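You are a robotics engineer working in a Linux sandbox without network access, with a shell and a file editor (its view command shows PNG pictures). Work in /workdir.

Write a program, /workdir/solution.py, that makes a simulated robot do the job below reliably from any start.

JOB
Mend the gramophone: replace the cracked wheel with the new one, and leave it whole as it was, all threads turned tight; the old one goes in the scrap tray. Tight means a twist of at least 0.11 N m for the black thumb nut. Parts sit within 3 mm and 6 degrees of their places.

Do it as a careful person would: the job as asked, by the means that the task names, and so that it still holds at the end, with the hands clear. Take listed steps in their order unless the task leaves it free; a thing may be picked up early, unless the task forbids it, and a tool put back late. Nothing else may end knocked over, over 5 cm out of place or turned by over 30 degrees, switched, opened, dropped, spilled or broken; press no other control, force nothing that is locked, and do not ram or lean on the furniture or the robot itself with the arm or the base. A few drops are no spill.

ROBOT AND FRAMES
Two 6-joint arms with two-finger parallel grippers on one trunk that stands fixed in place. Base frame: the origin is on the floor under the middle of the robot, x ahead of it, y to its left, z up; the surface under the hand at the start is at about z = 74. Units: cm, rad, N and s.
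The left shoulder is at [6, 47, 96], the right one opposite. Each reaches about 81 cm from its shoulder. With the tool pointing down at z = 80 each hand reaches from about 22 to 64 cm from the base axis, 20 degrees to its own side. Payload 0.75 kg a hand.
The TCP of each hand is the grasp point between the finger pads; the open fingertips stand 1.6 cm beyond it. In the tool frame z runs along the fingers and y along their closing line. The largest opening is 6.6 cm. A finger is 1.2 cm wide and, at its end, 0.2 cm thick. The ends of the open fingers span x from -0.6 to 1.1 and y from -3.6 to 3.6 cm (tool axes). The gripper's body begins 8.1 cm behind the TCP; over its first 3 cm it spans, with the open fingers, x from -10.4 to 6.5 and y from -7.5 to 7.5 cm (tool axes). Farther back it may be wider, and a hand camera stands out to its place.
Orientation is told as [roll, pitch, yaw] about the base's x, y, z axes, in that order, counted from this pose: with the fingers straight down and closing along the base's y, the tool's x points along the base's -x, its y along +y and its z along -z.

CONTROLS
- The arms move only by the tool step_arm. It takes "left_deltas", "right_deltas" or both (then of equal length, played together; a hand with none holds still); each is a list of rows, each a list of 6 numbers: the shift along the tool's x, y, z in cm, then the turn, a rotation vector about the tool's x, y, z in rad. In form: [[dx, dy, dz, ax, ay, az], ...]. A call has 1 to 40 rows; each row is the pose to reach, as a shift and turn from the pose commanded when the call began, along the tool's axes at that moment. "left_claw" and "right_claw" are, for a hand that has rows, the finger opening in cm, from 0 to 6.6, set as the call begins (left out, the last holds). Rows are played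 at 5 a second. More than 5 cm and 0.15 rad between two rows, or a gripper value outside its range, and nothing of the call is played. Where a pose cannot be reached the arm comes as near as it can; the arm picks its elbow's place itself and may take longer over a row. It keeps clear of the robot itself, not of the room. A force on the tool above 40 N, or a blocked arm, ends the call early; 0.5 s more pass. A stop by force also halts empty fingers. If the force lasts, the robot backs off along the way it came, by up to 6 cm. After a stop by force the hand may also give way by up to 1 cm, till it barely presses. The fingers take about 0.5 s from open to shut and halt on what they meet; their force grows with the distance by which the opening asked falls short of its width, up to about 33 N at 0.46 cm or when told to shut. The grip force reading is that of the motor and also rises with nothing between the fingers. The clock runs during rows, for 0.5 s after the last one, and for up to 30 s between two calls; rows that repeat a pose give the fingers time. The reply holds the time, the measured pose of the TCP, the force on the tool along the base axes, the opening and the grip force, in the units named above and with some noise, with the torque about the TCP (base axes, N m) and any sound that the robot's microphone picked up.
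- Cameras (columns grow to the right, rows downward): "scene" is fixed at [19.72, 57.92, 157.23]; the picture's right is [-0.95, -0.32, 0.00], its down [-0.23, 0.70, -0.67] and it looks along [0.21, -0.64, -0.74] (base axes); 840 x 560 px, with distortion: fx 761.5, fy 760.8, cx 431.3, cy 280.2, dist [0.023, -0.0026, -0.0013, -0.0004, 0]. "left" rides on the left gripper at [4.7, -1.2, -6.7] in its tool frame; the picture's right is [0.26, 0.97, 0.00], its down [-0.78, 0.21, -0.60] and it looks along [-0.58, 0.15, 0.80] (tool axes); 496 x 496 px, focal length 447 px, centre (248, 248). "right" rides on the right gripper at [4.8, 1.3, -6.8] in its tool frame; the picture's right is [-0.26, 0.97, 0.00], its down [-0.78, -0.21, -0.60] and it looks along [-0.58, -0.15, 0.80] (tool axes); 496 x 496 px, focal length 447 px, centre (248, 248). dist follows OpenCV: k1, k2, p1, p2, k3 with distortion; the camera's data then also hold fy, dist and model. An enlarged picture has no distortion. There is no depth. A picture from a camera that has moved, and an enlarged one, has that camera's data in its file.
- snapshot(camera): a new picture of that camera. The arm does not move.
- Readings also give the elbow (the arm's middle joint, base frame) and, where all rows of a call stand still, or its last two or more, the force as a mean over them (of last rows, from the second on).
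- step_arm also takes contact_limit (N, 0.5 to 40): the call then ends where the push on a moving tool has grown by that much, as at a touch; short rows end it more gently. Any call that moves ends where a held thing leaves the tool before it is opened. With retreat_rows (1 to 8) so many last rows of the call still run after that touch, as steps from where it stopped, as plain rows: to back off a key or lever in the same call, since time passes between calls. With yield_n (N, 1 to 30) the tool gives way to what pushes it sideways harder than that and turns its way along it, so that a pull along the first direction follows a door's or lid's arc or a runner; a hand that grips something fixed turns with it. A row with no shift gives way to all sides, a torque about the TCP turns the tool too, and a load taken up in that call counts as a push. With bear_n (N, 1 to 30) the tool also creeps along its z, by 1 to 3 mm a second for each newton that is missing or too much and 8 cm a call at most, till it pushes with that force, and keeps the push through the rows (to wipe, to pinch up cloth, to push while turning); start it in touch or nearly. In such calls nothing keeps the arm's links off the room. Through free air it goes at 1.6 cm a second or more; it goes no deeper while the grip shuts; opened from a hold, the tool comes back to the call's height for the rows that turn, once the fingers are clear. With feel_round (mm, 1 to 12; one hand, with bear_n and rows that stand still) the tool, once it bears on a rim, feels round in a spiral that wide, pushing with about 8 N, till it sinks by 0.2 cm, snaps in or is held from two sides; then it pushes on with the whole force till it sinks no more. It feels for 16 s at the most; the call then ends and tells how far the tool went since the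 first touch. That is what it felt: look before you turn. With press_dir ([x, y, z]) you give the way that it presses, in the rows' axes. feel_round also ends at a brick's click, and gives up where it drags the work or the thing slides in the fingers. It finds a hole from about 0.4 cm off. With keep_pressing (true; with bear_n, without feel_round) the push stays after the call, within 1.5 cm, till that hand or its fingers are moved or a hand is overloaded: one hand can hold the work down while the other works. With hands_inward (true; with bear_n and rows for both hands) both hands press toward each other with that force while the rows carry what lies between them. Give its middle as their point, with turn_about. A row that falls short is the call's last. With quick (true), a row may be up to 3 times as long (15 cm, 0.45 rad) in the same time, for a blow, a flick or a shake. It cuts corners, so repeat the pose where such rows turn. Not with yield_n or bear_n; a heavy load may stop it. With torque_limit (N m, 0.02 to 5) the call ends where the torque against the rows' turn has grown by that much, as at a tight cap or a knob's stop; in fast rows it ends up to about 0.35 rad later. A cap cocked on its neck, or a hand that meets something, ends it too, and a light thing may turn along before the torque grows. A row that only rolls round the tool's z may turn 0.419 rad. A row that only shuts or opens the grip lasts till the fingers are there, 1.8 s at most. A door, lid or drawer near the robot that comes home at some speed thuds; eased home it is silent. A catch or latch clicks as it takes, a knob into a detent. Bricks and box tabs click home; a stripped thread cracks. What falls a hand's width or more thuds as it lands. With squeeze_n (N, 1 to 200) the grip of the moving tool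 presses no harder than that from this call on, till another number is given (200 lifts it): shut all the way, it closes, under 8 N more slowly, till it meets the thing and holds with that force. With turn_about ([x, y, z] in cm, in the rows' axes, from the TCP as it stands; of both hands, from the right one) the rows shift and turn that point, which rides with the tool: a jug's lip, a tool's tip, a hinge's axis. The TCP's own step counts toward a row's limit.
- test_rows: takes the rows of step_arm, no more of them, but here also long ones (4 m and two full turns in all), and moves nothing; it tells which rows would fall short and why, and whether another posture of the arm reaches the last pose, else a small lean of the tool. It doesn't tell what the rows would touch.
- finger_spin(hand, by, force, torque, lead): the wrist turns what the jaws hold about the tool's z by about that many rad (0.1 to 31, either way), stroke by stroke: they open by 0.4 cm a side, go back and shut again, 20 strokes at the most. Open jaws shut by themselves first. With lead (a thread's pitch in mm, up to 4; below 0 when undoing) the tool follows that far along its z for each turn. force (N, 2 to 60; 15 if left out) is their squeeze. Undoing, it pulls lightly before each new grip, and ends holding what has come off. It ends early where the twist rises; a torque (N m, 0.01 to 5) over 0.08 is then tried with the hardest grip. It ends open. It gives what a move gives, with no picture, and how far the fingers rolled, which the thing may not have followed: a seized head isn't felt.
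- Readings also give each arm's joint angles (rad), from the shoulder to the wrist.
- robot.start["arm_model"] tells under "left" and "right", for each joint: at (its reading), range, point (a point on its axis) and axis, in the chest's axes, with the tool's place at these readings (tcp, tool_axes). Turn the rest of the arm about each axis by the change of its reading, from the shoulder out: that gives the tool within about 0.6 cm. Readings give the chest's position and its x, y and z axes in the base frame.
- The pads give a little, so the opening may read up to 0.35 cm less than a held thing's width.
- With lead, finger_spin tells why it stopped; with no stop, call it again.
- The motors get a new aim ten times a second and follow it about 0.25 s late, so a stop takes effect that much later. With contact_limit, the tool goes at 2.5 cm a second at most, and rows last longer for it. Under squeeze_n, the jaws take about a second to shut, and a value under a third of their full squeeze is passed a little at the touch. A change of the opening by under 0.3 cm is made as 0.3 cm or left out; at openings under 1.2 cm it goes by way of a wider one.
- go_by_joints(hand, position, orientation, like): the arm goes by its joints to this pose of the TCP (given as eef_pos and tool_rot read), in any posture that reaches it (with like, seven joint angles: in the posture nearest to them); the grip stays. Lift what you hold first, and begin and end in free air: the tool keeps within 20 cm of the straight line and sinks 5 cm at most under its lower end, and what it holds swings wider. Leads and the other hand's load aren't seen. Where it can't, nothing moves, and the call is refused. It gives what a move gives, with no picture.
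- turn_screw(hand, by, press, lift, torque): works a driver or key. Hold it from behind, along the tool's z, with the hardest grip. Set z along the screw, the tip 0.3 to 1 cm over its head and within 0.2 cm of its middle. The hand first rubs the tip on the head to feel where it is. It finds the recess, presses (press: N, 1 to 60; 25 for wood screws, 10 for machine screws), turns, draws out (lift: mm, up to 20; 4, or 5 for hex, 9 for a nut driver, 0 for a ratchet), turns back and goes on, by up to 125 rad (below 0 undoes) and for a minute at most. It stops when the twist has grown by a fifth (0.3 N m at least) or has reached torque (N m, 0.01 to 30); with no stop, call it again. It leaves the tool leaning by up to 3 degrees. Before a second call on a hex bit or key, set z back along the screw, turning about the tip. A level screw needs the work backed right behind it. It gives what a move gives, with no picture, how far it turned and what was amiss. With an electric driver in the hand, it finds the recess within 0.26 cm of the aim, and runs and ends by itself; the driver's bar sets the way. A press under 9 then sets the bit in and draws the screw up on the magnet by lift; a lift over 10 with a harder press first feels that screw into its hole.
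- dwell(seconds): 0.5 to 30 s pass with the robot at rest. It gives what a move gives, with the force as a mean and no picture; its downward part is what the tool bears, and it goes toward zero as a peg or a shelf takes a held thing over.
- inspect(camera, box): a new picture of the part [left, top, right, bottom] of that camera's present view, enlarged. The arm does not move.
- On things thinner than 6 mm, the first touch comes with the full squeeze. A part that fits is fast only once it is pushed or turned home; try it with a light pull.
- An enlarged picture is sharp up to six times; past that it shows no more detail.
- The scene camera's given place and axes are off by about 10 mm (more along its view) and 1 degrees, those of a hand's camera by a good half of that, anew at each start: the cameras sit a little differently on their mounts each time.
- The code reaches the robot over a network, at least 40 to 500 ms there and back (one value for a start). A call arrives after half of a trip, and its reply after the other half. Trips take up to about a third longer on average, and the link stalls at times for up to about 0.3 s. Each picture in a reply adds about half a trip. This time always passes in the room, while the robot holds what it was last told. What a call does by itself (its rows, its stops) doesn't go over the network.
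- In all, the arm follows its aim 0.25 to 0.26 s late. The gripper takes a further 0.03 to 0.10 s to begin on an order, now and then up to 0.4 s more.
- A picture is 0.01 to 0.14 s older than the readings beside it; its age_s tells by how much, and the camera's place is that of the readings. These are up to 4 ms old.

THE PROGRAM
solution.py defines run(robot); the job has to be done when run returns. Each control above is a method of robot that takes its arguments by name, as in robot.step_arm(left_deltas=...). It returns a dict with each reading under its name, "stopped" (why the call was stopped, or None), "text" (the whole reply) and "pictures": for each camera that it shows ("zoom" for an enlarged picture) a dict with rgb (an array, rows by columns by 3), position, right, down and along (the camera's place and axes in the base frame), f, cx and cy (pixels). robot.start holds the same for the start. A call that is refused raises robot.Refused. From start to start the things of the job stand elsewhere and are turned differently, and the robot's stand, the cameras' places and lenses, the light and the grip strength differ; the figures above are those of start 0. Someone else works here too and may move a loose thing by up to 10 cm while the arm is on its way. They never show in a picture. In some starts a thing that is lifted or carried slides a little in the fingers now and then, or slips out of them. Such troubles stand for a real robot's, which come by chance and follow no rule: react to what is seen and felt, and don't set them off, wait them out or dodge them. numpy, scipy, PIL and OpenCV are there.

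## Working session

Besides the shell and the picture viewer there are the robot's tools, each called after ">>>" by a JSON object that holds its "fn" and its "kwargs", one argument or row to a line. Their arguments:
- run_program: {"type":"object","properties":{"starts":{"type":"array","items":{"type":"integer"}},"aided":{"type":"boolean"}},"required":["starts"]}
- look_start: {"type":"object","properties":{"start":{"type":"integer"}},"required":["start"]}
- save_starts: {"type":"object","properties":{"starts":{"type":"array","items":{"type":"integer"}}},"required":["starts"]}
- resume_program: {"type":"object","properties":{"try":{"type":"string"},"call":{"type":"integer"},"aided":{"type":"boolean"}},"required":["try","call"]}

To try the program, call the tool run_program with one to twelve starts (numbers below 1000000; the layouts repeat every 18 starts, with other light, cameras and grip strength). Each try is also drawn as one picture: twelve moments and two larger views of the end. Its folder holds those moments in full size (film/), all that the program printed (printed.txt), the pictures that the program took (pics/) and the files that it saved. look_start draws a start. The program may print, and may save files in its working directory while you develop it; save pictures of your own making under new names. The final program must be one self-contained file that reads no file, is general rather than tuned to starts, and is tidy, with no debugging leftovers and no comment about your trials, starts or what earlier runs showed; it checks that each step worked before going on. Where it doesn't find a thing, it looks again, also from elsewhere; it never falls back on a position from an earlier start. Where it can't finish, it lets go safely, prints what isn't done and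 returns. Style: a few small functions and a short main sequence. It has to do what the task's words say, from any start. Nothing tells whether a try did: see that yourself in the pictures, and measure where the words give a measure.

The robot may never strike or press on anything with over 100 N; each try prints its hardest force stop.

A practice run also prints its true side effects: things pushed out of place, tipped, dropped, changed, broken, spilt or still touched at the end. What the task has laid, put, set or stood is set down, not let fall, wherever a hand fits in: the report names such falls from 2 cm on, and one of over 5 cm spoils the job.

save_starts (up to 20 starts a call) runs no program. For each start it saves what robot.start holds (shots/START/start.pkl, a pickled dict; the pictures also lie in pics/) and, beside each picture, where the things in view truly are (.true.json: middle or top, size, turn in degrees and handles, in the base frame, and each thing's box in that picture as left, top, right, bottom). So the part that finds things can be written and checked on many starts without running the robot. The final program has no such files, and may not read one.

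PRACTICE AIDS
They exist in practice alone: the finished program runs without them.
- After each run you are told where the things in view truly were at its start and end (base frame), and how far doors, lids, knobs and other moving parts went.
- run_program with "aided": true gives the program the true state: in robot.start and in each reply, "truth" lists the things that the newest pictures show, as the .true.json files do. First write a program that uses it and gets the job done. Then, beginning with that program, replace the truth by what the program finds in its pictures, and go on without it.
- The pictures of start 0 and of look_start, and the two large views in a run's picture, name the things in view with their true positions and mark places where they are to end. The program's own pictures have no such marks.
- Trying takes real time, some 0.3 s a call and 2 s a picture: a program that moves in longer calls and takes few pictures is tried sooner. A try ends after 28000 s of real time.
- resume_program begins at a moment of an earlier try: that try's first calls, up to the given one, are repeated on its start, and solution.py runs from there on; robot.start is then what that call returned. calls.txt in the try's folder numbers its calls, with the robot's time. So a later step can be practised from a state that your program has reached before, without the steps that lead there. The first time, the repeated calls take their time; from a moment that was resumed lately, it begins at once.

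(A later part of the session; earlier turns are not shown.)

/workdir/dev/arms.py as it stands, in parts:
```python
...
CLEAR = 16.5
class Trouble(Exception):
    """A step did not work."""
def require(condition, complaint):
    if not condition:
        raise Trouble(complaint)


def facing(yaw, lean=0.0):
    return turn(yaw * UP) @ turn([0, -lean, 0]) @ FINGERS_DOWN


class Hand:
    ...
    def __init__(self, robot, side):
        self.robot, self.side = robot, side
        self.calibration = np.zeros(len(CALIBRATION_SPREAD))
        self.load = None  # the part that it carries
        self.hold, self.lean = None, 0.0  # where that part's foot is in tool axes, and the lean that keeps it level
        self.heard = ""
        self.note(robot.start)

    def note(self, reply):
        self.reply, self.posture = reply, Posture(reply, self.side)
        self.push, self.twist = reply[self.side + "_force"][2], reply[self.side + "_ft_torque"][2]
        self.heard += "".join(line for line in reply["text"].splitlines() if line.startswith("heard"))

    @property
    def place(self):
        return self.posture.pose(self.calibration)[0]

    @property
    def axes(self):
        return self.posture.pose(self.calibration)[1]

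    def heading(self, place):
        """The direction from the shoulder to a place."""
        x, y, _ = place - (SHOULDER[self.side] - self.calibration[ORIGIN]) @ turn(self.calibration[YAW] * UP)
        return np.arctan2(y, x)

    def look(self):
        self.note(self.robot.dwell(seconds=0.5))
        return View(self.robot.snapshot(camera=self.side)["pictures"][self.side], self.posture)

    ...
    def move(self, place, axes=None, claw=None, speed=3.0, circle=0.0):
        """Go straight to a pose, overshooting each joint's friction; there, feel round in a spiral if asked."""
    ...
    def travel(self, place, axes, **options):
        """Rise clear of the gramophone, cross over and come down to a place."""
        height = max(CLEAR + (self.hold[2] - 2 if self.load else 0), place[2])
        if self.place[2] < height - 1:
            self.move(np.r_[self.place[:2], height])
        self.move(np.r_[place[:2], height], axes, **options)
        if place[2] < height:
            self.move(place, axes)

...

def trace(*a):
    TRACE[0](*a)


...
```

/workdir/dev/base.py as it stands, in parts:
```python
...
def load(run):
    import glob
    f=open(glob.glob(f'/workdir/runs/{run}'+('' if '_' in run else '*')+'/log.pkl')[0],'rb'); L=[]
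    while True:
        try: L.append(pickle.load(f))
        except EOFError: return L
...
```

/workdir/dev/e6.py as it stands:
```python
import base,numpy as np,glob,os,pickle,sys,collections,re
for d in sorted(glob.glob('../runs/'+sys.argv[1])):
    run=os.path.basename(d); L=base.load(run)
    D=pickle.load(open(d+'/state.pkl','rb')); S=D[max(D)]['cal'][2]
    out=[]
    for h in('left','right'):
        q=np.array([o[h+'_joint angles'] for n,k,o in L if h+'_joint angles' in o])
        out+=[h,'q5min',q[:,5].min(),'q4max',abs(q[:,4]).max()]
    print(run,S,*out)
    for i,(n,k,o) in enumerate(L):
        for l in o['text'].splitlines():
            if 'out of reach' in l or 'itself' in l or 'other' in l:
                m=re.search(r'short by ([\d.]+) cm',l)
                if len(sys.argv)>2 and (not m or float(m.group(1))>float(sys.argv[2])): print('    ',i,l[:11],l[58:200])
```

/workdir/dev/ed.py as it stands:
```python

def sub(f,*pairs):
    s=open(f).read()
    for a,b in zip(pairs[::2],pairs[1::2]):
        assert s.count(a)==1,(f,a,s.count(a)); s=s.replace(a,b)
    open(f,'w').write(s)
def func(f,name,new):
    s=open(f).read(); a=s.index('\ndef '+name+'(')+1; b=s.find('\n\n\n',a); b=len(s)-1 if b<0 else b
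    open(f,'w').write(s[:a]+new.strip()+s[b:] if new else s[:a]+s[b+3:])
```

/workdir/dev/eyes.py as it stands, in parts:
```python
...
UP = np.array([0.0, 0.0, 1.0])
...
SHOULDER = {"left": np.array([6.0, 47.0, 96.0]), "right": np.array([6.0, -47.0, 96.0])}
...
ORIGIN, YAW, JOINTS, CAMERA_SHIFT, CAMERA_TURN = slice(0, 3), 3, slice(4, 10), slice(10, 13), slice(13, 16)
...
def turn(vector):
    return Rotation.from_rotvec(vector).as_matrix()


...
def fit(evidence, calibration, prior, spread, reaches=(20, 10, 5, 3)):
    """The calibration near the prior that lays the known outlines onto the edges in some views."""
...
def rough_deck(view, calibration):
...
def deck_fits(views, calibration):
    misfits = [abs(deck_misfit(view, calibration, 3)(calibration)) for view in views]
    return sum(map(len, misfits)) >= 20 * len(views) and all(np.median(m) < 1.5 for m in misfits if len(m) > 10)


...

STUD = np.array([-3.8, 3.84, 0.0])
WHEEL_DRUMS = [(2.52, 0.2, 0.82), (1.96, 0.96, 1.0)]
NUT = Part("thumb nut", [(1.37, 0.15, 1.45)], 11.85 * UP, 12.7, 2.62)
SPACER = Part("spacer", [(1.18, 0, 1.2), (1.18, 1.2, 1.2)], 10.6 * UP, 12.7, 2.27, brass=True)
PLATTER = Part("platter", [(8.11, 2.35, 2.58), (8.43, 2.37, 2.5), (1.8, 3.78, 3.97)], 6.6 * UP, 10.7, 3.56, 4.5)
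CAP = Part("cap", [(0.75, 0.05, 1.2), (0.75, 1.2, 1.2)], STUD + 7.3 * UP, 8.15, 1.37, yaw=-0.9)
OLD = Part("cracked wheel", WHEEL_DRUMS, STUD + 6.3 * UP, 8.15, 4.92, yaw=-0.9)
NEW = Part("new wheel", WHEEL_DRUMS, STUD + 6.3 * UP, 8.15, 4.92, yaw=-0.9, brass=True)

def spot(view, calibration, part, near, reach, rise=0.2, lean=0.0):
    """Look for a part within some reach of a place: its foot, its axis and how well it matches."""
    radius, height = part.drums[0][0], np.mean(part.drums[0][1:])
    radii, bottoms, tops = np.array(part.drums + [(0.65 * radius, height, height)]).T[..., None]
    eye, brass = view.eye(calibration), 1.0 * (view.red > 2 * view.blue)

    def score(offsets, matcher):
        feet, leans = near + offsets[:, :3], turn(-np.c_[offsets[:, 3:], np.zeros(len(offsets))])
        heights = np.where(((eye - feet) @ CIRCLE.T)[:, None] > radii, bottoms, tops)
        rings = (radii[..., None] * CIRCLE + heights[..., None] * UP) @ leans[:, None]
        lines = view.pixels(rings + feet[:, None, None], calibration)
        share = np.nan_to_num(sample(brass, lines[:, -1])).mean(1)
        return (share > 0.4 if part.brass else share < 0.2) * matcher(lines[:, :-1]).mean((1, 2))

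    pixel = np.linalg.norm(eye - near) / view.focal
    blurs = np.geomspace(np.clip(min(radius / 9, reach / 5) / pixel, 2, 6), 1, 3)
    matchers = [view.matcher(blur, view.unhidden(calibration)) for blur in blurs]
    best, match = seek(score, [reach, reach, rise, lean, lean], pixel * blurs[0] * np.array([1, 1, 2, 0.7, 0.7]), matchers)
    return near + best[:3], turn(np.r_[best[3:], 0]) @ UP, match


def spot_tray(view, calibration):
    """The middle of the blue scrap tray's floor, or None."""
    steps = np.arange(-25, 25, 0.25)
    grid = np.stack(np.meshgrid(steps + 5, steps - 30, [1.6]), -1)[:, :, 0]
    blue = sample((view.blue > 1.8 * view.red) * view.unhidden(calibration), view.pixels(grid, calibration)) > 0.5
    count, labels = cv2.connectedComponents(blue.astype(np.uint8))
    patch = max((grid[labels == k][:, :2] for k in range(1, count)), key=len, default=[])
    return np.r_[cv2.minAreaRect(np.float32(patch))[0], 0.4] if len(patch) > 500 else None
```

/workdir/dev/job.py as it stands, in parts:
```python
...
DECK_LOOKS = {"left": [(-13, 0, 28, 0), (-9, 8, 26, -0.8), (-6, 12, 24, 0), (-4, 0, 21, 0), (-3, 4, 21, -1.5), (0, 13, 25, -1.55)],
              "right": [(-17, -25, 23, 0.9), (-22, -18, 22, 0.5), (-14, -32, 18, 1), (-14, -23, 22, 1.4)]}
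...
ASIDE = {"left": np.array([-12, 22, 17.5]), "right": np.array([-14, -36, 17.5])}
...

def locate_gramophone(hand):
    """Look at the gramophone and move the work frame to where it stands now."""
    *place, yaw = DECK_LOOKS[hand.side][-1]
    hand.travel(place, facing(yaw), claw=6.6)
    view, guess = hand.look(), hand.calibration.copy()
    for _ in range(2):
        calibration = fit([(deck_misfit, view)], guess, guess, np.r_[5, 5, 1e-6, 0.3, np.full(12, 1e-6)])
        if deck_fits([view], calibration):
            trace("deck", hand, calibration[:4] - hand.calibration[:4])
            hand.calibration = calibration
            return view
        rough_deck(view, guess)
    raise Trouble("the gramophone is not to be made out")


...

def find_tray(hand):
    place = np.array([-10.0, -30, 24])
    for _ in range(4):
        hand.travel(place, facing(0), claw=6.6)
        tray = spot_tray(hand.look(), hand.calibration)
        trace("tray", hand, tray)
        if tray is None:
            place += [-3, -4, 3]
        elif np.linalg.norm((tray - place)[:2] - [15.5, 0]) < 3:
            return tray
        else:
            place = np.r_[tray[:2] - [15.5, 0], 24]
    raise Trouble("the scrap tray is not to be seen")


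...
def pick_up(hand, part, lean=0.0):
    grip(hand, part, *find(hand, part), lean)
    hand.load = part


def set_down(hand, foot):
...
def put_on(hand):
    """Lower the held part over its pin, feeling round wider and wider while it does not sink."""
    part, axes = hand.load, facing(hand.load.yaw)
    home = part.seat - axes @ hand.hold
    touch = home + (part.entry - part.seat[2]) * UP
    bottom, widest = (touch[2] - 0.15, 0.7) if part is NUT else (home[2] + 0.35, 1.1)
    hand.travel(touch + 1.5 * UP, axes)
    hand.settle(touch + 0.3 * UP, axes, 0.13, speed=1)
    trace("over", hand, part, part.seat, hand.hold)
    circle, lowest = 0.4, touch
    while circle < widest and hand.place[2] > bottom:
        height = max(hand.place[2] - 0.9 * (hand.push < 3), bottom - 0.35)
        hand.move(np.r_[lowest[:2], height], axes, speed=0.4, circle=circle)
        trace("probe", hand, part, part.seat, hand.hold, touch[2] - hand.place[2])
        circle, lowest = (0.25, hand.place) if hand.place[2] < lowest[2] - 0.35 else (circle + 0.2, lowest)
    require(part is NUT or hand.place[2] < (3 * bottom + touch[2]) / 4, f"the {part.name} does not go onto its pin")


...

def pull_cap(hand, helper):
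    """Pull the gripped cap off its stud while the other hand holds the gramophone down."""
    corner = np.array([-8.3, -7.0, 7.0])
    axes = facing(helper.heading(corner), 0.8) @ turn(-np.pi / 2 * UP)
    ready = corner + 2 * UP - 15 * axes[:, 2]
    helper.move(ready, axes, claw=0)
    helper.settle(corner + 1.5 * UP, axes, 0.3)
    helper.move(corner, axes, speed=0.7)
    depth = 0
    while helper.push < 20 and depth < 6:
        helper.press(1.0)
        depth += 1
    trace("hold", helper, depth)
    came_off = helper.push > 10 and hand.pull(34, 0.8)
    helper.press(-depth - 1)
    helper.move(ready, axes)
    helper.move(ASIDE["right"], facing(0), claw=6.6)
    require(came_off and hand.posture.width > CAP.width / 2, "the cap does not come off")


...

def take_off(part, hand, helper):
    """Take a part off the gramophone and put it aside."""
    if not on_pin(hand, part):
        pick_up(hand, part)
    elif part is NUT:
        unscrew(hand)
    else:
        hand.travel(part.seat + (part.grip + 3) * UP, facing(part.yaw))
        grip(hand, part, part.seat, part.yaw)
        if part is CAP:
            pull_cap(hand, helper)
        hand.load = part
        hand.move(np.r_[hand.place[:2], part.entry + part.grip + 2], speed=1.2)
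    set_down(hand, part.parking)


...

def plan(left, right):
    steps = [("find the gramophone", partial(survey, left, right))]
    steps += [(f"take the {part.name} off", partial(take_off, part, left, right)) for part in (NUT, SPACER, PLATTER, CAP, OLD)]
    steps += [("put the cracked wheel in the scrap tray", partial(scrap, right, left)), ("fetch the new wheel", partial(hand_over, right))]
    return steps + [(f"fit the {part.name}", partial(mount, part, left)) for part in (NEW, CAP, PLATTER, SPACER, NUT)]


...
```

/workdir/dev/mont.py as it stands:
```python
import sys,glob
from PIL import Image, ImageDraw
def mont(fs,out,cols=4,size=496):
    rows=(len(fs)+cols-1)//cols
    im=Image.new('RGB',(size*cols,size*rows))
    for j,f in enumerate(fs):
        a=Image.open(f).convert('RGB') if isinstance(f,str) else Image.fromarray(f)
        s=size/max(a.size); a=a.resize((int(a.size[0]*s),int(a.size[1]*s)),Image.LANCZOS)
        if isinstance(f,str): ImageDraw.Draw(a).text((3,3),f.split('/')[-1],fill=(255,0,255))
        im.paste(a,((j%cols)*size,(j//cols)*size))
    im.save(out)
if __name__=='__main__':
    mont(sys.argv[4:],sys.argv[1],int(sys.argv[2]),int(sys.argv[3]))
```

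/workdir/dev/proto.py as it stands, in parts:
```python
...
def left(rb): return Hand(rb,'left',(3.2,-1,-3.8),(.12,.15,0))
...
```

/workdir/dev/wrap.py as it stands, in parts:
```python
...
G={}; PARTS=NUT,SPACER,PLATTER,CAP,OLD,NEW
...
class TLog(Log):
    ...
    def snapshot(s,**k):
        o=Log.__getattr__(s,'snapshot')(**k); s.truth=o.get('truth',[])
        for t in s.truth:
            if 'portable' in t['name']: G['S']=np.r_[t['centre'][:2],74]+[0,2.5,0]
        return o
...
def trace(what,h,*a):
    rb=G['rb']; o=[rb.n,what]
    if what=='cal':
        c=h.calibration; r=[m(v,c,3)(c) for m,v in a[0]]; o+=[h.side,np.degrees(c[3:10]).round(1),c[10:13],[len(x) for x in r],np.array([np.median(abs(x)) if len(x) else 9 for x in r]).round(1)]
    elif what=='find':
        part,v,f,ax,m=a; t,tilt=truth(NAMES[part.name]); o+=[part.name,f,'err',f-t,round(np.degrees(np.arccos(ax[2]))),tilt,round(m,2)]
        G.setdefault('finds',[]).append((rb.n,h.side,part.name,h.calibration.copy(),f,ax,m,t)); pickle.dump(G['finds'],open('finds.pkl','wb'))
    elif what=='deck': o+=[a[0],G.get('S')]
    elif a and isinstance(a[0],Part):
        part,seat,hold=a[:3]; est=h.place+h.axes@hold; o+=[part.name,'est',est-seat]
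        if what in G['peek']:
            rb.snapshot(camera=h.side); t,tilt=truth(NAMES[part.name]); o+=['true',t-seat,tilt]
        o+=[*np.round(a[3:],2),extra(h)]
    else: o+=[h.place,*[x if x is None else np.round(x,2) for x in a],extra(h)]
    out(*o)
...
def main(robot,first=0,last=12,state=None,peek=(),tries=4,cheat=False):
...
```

```bash
cd /workdir/dev; python - <<'E'
from ed import *
sub('eyes.py','steps - 30, [1.6])','steps - 30, [2.2])',
'''

def spot(view''','''PARTS = NUT, SPACER, PLATTER, CAP, OLD, NEW


def spot(view''')
sub('arms.py','''        height = max(CLEAR + (self.hold[2] - 2 if self.load else 0), place[2])
        if self.place[2] < height - 1:
            self.move(np.r_[self.place[:2], height])
        self.move(np.r_[place[:2], height], axes, **options)
''','''        height = CLEAR + (self.hold[2] - 2 if self.load else 0)
        if self.place[2] < height - 1:
            self.move(np.r_[self.place[:2], height])
        self.move(np.r_[place[:2], max(height, place[2])], axes, **options)
''',
'''        self.robot, self.side = robot, side
''','''        self.robot, self.side, self.other = robot, side, None
''')
func('job.py','locate_gramophone','''
def shift_frame(hand, calibration):
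    """Let both hands' work frame follow the gramophone, while the places on the table stay where they are."""
    change = calibration - hand.calibration
    shift, swing = change[ORIGIN] @ turn(calibration[YAW] * UP), turn(change[YAW] * UP)
    for part in PARTS:
        part.place, part.parking = part.place @ swing - shift, part.parking @ swing - shift
    hand.calibration, hand.other.calibration = calibration, hand.other.calibration + change


def locate_gramophone(hand):
    """Look where the gramophone stands now, and return that view."""
    *place, yaw = DECK_LOOKS[hand.side][-1]
    hand.travel(place, facing(yaw), claw=6.6)
    view, guess = hand.look(), hand.calibration.copy()
    for _ in range(2):
        calibration = fit([(deck_misfit, view)], guess, guess, np.r_[5, 5, 1e-6, 0.3, np.full(12, 1e-6)])
        if deck_fits([view], calibration):
            trace("deck", hand, calibration[:4] - hand.calibration[:4])
            shift_frame(hand, calibration)
            return view
        rough_deck(view, guess)
    raise Trouble("the gramophone is not to be made out")
''')
func('job.py','find_tray','''
def find_tray(hand):
    """The middle of the scrap tray's floor, and a view in which the fingers do not hide it."""
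    place = np.array([-10.0, -28, 24])
    for _ in range(5):
        hand.travel(place, facing(0), claw=6.6)
        view = hand.look()
        tray = spot_tray(view, hand.calibration)
        trace("tray", hand, tray)
        if tray is not None and abs(tray[1] - hand.place[1]) < 2.5 and abs(tray[0] - hand.place[0] - 15.5) < 6:
            return tray, view
        place = place + [-3, -4, 3] if tray is None else tray + [-15.5, 0, 23.6]
    raise Trouble("the scrap tray is not to be seen")
''')
func('job.py','scrap','''
def scrap(hand):
    """Lay the cracked wheel in the scrap tray and see that it lies there."""
    hand.other.travel(ASIDE[hand.other.side], facing(0))
    tray, _ = find_tray(hand)
    pick_up(hand, OLD, lean=0.4)
    set_down(hand, tray)
    tray, view = find_tray(hand)
    trace("find", hand, OLD, view, *spot(view, hand.calibration, OLD, tray, 3.5, 0.7))
    require(spot(view, hand.calibration, OLD, tray, 3.5, 0.7)[2] > 0.3, "the cracked wheel is not in the scrap tray")
''')
sub('job.py','''def pull_cap(hand, helper):''','''def pull_cap(hand):''',
'''    corner = np.array([-8.3, -7.0, 7.0])
    axes = facing(helper.heading(corner), 0.8) @ turn(-np.pi / 2 * UP)
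''','''    helper, corner = hand.other, np.array([-8.3, -7.0, 7.0])
    lean = np.interp(np.linalg.norm((corner - helper.shoulder)[:2]), [58, 70], [0.6, 0.8])  # keeps the wrist bent
    axes = facing(helper.heading(corner), lean) @ turn(-np.pi / 2 * UP)
''','def take_off(part, hand, helper):','def take_off(part, hand):','pull_cap(hand, helper)\n','pull_cap(hand)\n',
'partial(take_off, part, left, right)','partial(take_off, part, left)','partial(scrap, right, left)','partial(scrap, right)',
'''def plan(left, right):
''','''def plan(left, right):
    left.other, right.other = right, left
''',
'''    circle, lowest = 0.4, touch
''','''    circle, lowest, off_motor_shaft = 0.4, touch, [0, 0.2 * (part is NEW), 0]
''','(0.25, hand.place) if','(0.25, hand.place + off_motor_shaft) if')
sub('eyes.py','STUD = np.array([-3.8, 3.84, 0.0])','STUD = np.array([-3.83, 3.9, 0.0])')
sub('arms.py','''    def heading(self, place):
        """The direction from the shoulder to a place."""
        x, y, _ = place - (SHOULDER[self.side] - self.calibration[ORIGIN]) @ turn(self.calibration[YAW] * UP)
''','''    @property
    def shoulder(self):
        return (SHOULDER[self.side] - self.calibration[ORIGIN]) @ turn(self.calibration[YAW] * UP)

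    def heading(self, place):
        """The direction from the shoulder to a place."""
        x, y, _ = place - self.shoulder
''')
sub('wrap.py',"    else: o+=[h.place,","""    else:
        if what=='hold' and 'hold' in G['peek']: rb.snapshot(camera='scene'); rb.snapshot(camera='right')
        o+=[h.place,""")
E
grep "==" ../runs/028_start45/trace.txt; grep "==" ../runs/028_start41/trace.txt | head -6
cat > ../solution.py <<'E'
import sys; sys.path.insert(0,'/workdir/dev')
import wrap
def run(robot): wrap.main(robot,first=4,last=8,state='028_start45',peek=('over','hold'),tries=3)
E
```

```text
== 0 find the gramophone call 0 t 0.0
== 1 take the thumb nut off call 48 t 75.8
== 2 take the spacer off call 93 t 193.9
== 3 take the platter off call 110 t 228.2
== 4 take the cap off call 129 t 265.4
== 5 take the cracked wheel off call 167 t 337.9
== 6 put the cracked wheel in the scrap tray call 186 t 373.6
== 7 fetch the new wheel call 211 t 416.6
== 8 fit the new wheel call 246 t 465.2
== 9 fit the cap call 273 t 525.5
== 10 fit the platter call 310 t 591.2
== 11 fit the spacer call 343 t 681.7
== 12 fit the thumb nut call 374 t 754.2
== 0 find the gramophone call 0 t 0.0
== 1 take the thumb nut off call 48 t 65.2
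== 2 take the spacer off call 97 t 179.5
== 3 take the platter off call 114 t 210.5
== 4 take the cap off call 134 t 245.8
== 5 take the cracked wheel off call 171 t 309.5
```

>>> {"fn": "resume_program", "kwargs": {
  "try": "028_start45",
  "call": 129,
  "aided": true
}}

```text
start 45: the program ran to its end; ended at 531 s after 136 calls; force stops 0; side effects: none; picture: runs/029_start45/film.png
truly, at the start (base frame, cm): new wheel middle [31.2, -22.3, 75.4], turned 111.0 degrees; gramophone platter middle [43.5, 10.5, 82.6], turned -90.0 degrees; brass spacer middle [43.5, 10.5, 85.2], turned -90.0 degrees; black thumb nut middle [43.5, 10.5, 86.7], turned -90.0 degrees; scrap tray inside top [49.2, -16.8, 74.4], turned -100.0 degrees; red portable gramophone middle [43.5, 8.0, 80.4], turned -90.0 degrees; spares board middle [34.9, -22.3, 74.4], turned -79.0 degrees; gramophone leaflet middle [67.4, 6.2, 87.3], turned -89.0 degrees; scrap tray middle [49.2, -16.8, 75.5], turned -100.0 degrees
truly, at the end (base frame, cm): new wheel middle [39.7, 14.4, 80.8], turned 60.0 degrees; gramophone platter middle [45.4, 32.9, 76.0], turned -90.0 degrees; cracked wheel middle [49.2, -16.7, 74.9], turned -38.0 degrees; scrap tray inside top [49.3, -16.7, 74.4], turned -100.0 degrees; spares board middle [34.9, -22.3, 74.4], turned -79.0 degrees; red portable gramophone middle [43.5, 8.0, 80.4], turned -90.0 degrees; scrap tray middle [49.3, -16.7, 75.5], turned -100.0 degrees; gramophone leaflet middle [67.4, 6.2, 87.3], turned -89.0 degrees; small yellow t-shirt middle [51.0, 54.2, 77.0], its own corners (two of the hem, then the upper outer ends) [[45.6, 52.6, 74.1], [46.8, 58.8, 74.1], [49.2, 63.8, 74.1], [55.5, 52.4, 74.1]], the middle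 of its top edge [49.8, 59.3, 77.3], 21% lying open
end 136 530.3
```

```bash
cd /workdir/dev; cut -c1-150 ../runs/029_start45/trace.txt | grep -v " pull "; python e6.py '029_*' 0; python - <<'E'
import base; from mont import mont
L=base.load('029_start45'); ims=[]
for i,(n,k,o) in enumerate(L):
    if n=='snapshot' and k['camera']=='scene':
        from PIL import Image
        Image.fromarray(o['pictures']['scene']['rgb']).resize((1260,840)).save('../pics/m.png')
E
```

```text
== 4 take the cap off call 0 t 265.4
4 deck [-0.02 -0.02 -0.    0.  ] [43.5 10.5 74. ]
4 find cap [-3.77  3.94  7.54] err [0.03 0.14 0.24] 0 0 0.81
11 take cap est [-0.07 -0.05  0.  ] F[-3.4  1.9  0. ] Tz-0.04 w1.38  
21 hold [-8.14 -6.8   7.16] 5 F[-3.9 -8.2 22.8] Tz-0.06 w0.0  
37 down cap est [-0.13  0.11 -0.26] F[-2.7  1.3 14.9] Tz0.01 w1.38  
== 5 take the cracked wheel off call 39 t 337.8
43 deck [ 0.    0.02 -0.    0.  ] [43.5 10.5 74. ]
43 find cracked wheel [-3.76  3.81  6.25] err [ 0.04  0.01 -0.05] 0 0 0.56
48 take cracked wheel est [-0.09 -0.07  0.  ] F[ 0.6 -2.6  0.8] Tz0.09 w4.97  
54 down cracked wheel est [-0.07 -0.06  0.12] F[-0.8  0.4  5.8] Tz-0.04 w4.97  
== 6 put the cracked wheel in the scrap tray call 56 t 370.4
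61 tray [ -9.84 -28.44  23.29] [  5.83 -27.65   0.4 ] F[-3.1 -2.4 -1.2] Tz0.03 w6.59  
65 find cracked wheel [-14.94  -5.24   0.07] err [-0.04 -0.34  0.07] 1 0 0.69
68 find cracked wheel [-14.92  -5.24  -0.07] err [-0.02 -0.34 -0.07] 0 0 0.65
74 take cracked wheel est [-0.   -0.14  0.  ] F[-1.9 -3.6  0. ] Tz0.0 w4.97  
80 down cracked wheel est [-0.05  0.01 -0.2 ] F[-3.2 -2.3  6.6] Tz-0.02 w4.97  
86 tray [-10.21 -27.64  24.89] [  5.88 -27.66   0.4 ] F[2.  1.7 0.2] Tz0.02 w6.59  
86 find cracked wheel [  6.09 -27.69   0.02] err [ 0.39 -0.49 -0.38] 0 0 0.83
== 7 fetch the new wheel call 86 t 422.1
90 find new wheel [-12.33 -33.04   1.11] err [-0.03 -0.24  0.21] 1 0 0.85
93 find new wheel [-12.32 -33.06   0.92] err [-0.02 -0.26  0.02] 0 0 0.85
97 take new wheel est [0.   0.07 0.  ] F[-1.4  0.1  2. ] Tz0.0 w4.97  
104 down new wheel est [-0.    0.21  0.02] F[-1.7 -4.8 12.1] Tz-0.07 w4.97  
== 8 fit the new wheel call 108 t 462.5
111 deck [-0.03 -0.02 -0.   -0.  ] [43.5 10.5 74. ]
111 find new wheel [-3.75  3.76  5.84] err [11.25  8.16  5.84] 0 0 0.0
115 find new wheel [-15.16  -4.68   0.2 ] err [-0.16 -0.28  0.2 ] 0 0 0.89
118 find new wheel [-15.13  -4.66   0.2 ] err [-0.13 -0.26  0.2 ] 0 0 0.85
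122 take new wheel est [-0.    0.07  0.  ] F[-1.1  3.2  1.4] Tz-0.02 w4.97  
126 over new wheel est [-0.03  0.07  2.15] true [-0.07  0.2   2.  ] 1 F[ 0.4 -0.3 -0.5] Tz-0.04 w4.97  
128 probe new wheel est [ 0.02 -0.14  1.13] 0.72 F[ 1.4 -1.1 -4.4] Tz-0.03 w4.97  
129 probe new wheel est [ 0.05 -0.13  0.44] 1.41 F[ 1.4 -2.5 -3.9] Tz0.01 w4.97  
130 probe new wheel est [ 0.05 -0.13  0.12] 1.73 F[ 4.5 -4.6 -2. ] Tz0.04 w4.97  
136 deck [ 0.03  0.02 -0.   -0.  ] [43.5 10.5 74. ]
136 find new wheel [-3.71  4.02  6.63] err [0.09 0.12 0.33] 0 0 0.81
029_start45 [43.5 10.5 74. ] left q5min 0.504 q4max 0.03 right q5min 0.257 q4max 0.497
```

View /workdir/pics/m.png

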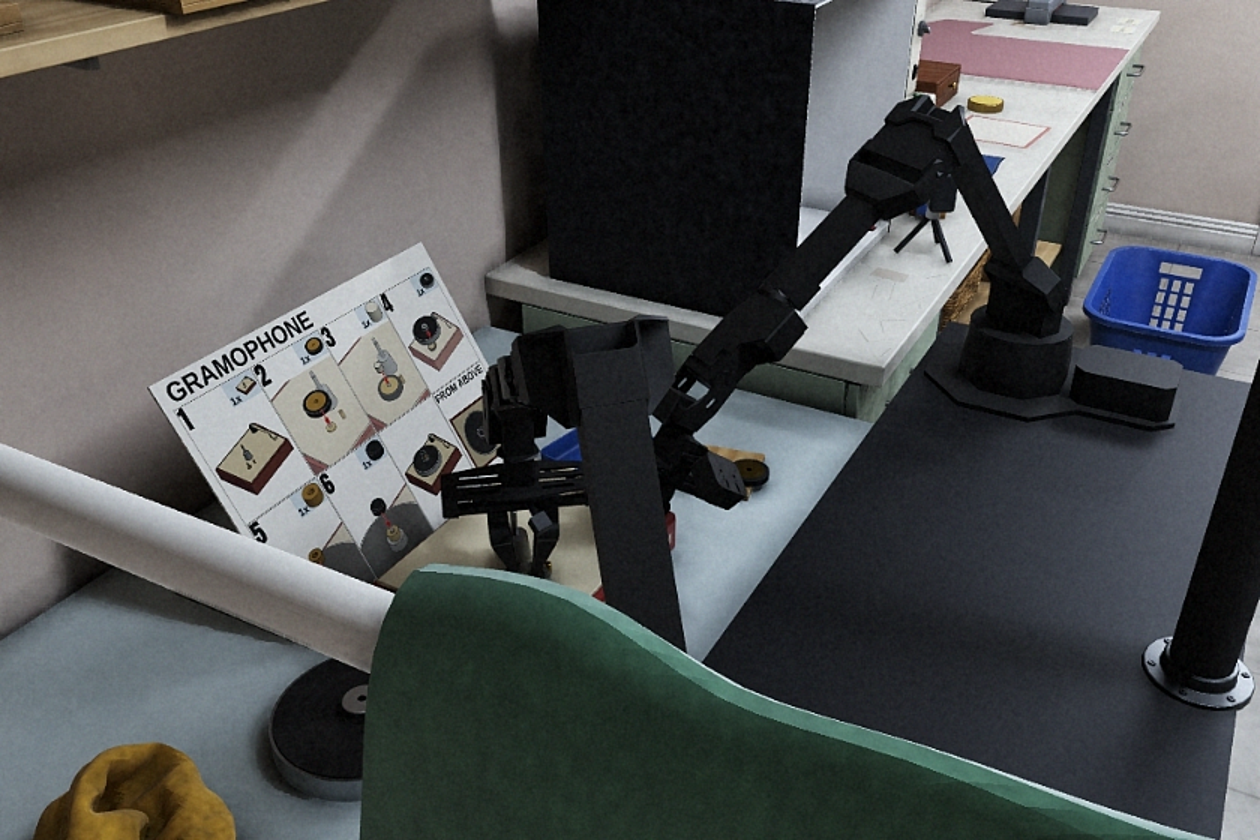

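```bash
cd /workdir; python - <<'E'
import json,glob,numpy as np,os
np.set_printoptions(precision=1,suppress=True)
for s in sorted(os.listdir('shots'),key=int):
    T={}
    for f in glob.glob(f'shots/{s}/**/*.true.json',recursive=True):
        j=json.load(open(f)); j=j if isinstance(j,list) else j.get('things',j)
        for t in j:
            if 'centre' in t: T[t['name']]=t
    g=[t for n,t in T.items() if 'portable' in n]
    if not g: print(s,'none'); continue
    S=np.array(g[0]['centre'][:2]+[74])+[0,2.5,0]
    print(s,[(n,(np.array(t['centre'])-S).round().tolist(),t['size']) for n,t in T.items() if not any(k in n for k in('gramo','wheel','spacer','nut','tray','spares',' cap')) and np.linalg.norm(np.array(t['centre'])-S)<60])
E
```

```text
0 []
1 []
2 []
4 []
5 []
6 []
7 []
8 []Traceback (most recent call last):
  File "<stdin>", line 12, in <module>
KeyError: 'size'
```

```bash
cd /workdir/dev; python - <<'E'
import glob,numpy as np,os
from PIL import Image
from mont import mont
ims=[]
for s in sorted(os.listdir('../shots'),key=int):
    f=glob.glob(f'../shots/{s}/**/*scene.png',recursive=True)
    if f: ims.append(np.array(Image.open(f[0]).convert('RGB').resize((420,280))))
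print(len(ims), sorted(os.listdir('../shots'),key=int))
while len(ims)%4: ims.append(ims[0]*0)
Image.fromarray(np.vstack([np.hstack(ims[i:i+4]) for i in range(0,len(ims),4)])).save('../pics/m.png')
E
```

```text
17 ['0', '1', '2', '4', '5', '6', '7', '8', '9', '10', '11', '12', '13', '14', '15', '16', '17']
```

View /workdir/pics/m.png

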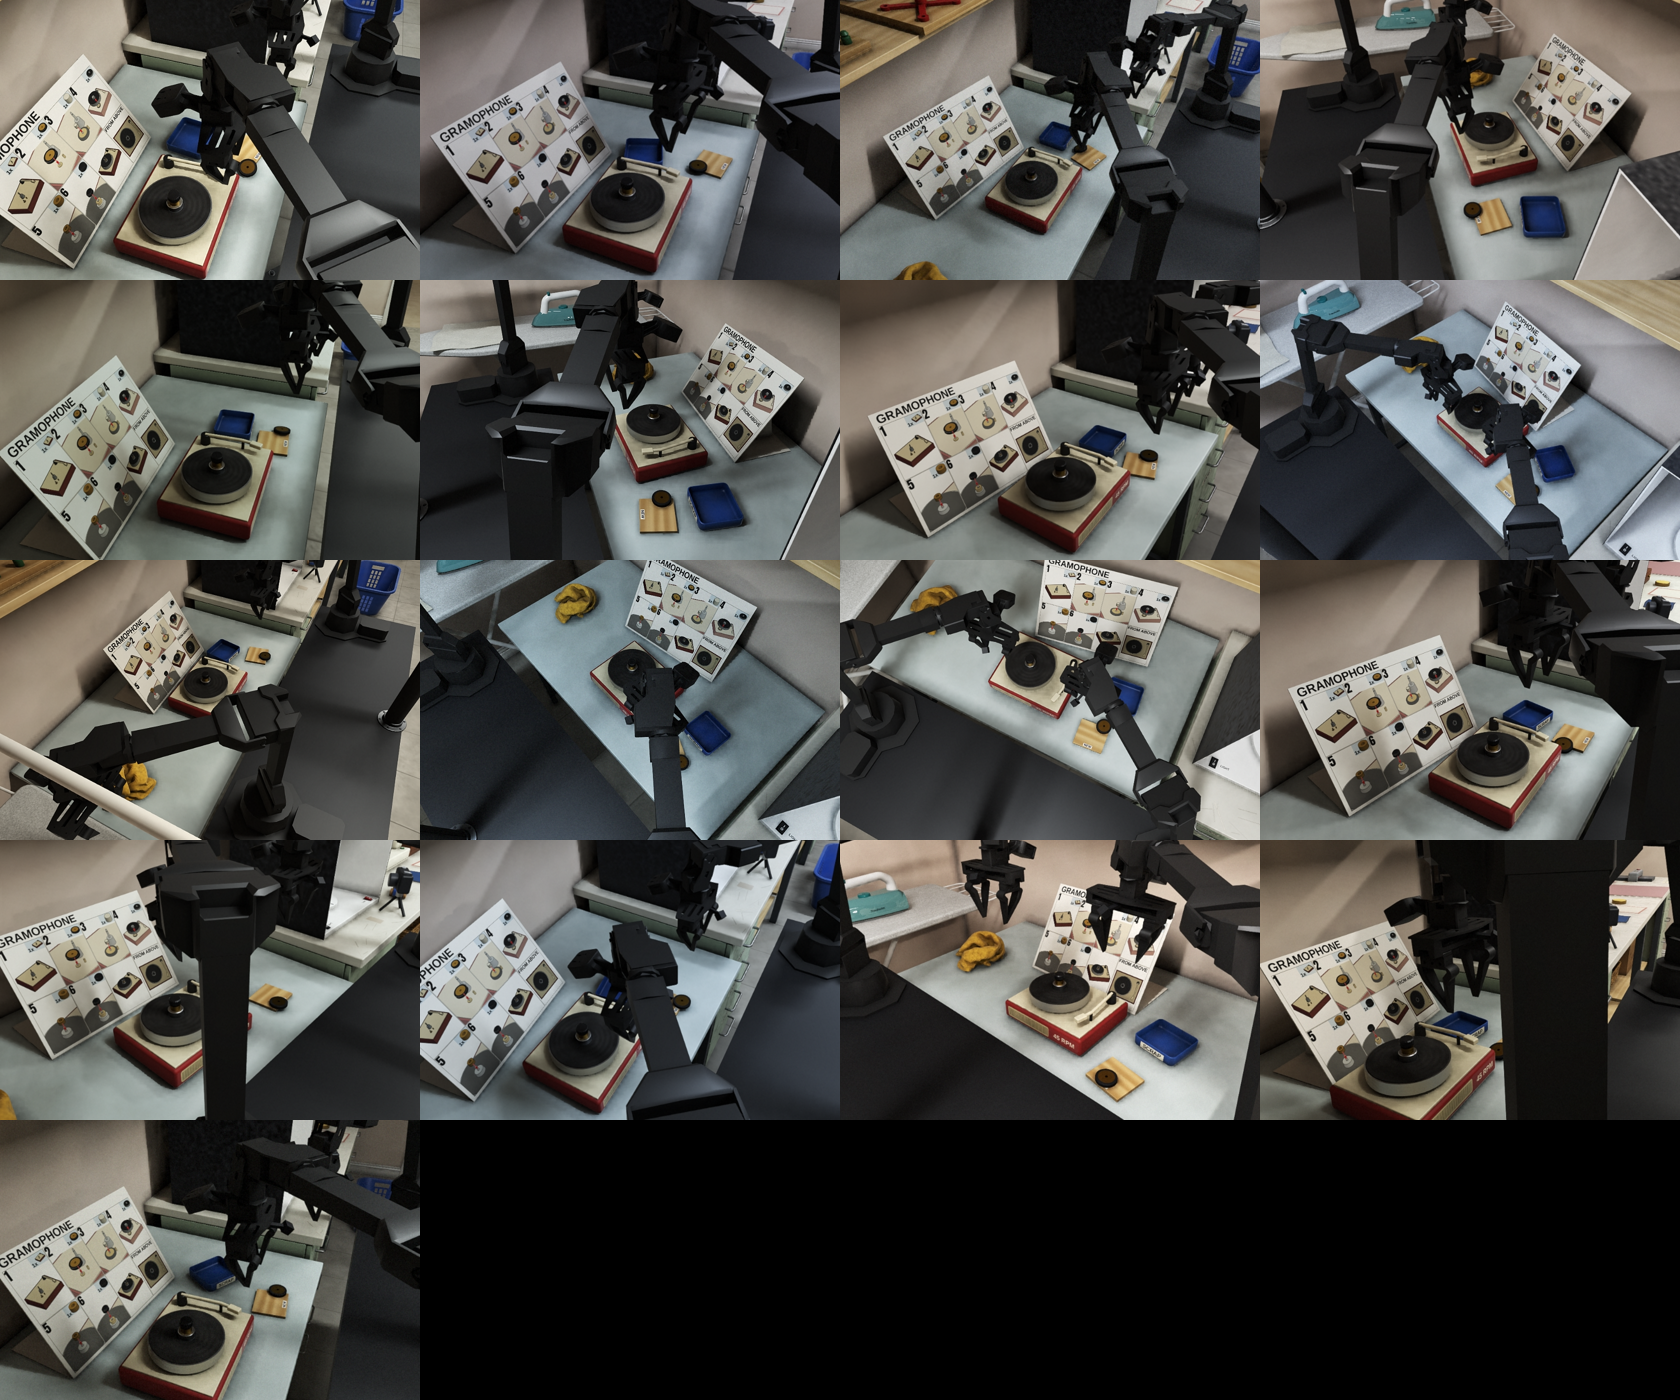

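```bash
cd /workdir/dev; cat > build.py <<'E'
import re,subprocess
HEAD='''"""Mend the gramophone: take it apart, scrap the cracked wheel, fit the new one and put it together again.

Places are in cm in the work frame, which is found by sight: its origin is on the table under the spindle,
x runs to the back of the case and z up.
"""
'''
def body(f):
    s=open(f).read()
    s=re.sub(r'^from (eyes|arms) import \*\n\n','',s)
    s=s.split('\n\ndef trace(')[0]
    return ''.join(l for l in s.splitlines(True) if not l.strip().startswith('trace('))
s=HEAD+'\n\n'.join(body(f) for f in('eyes.py','arms.py','job.py'))
open('../solution.py','w').write(s)
compile(s,'solution.py','exec')
print(len(s.splitlines()),'lines; long:',[(i+1,len(l)) for i,l in enumerate(s.splitlines()) if len(l)>120])
E
python build.py; python -m pyflakes ../solution.py 2>&1 | head; grep -n "trace\|TRACE" ../solution.py
```

```text
734 lines; long: [(29, 121), (54, 122), (250, 123), (398, 131), (440, 142), (478, 129), (553, 125), (713, 133)]
python3.13: No module named pyflakes
```

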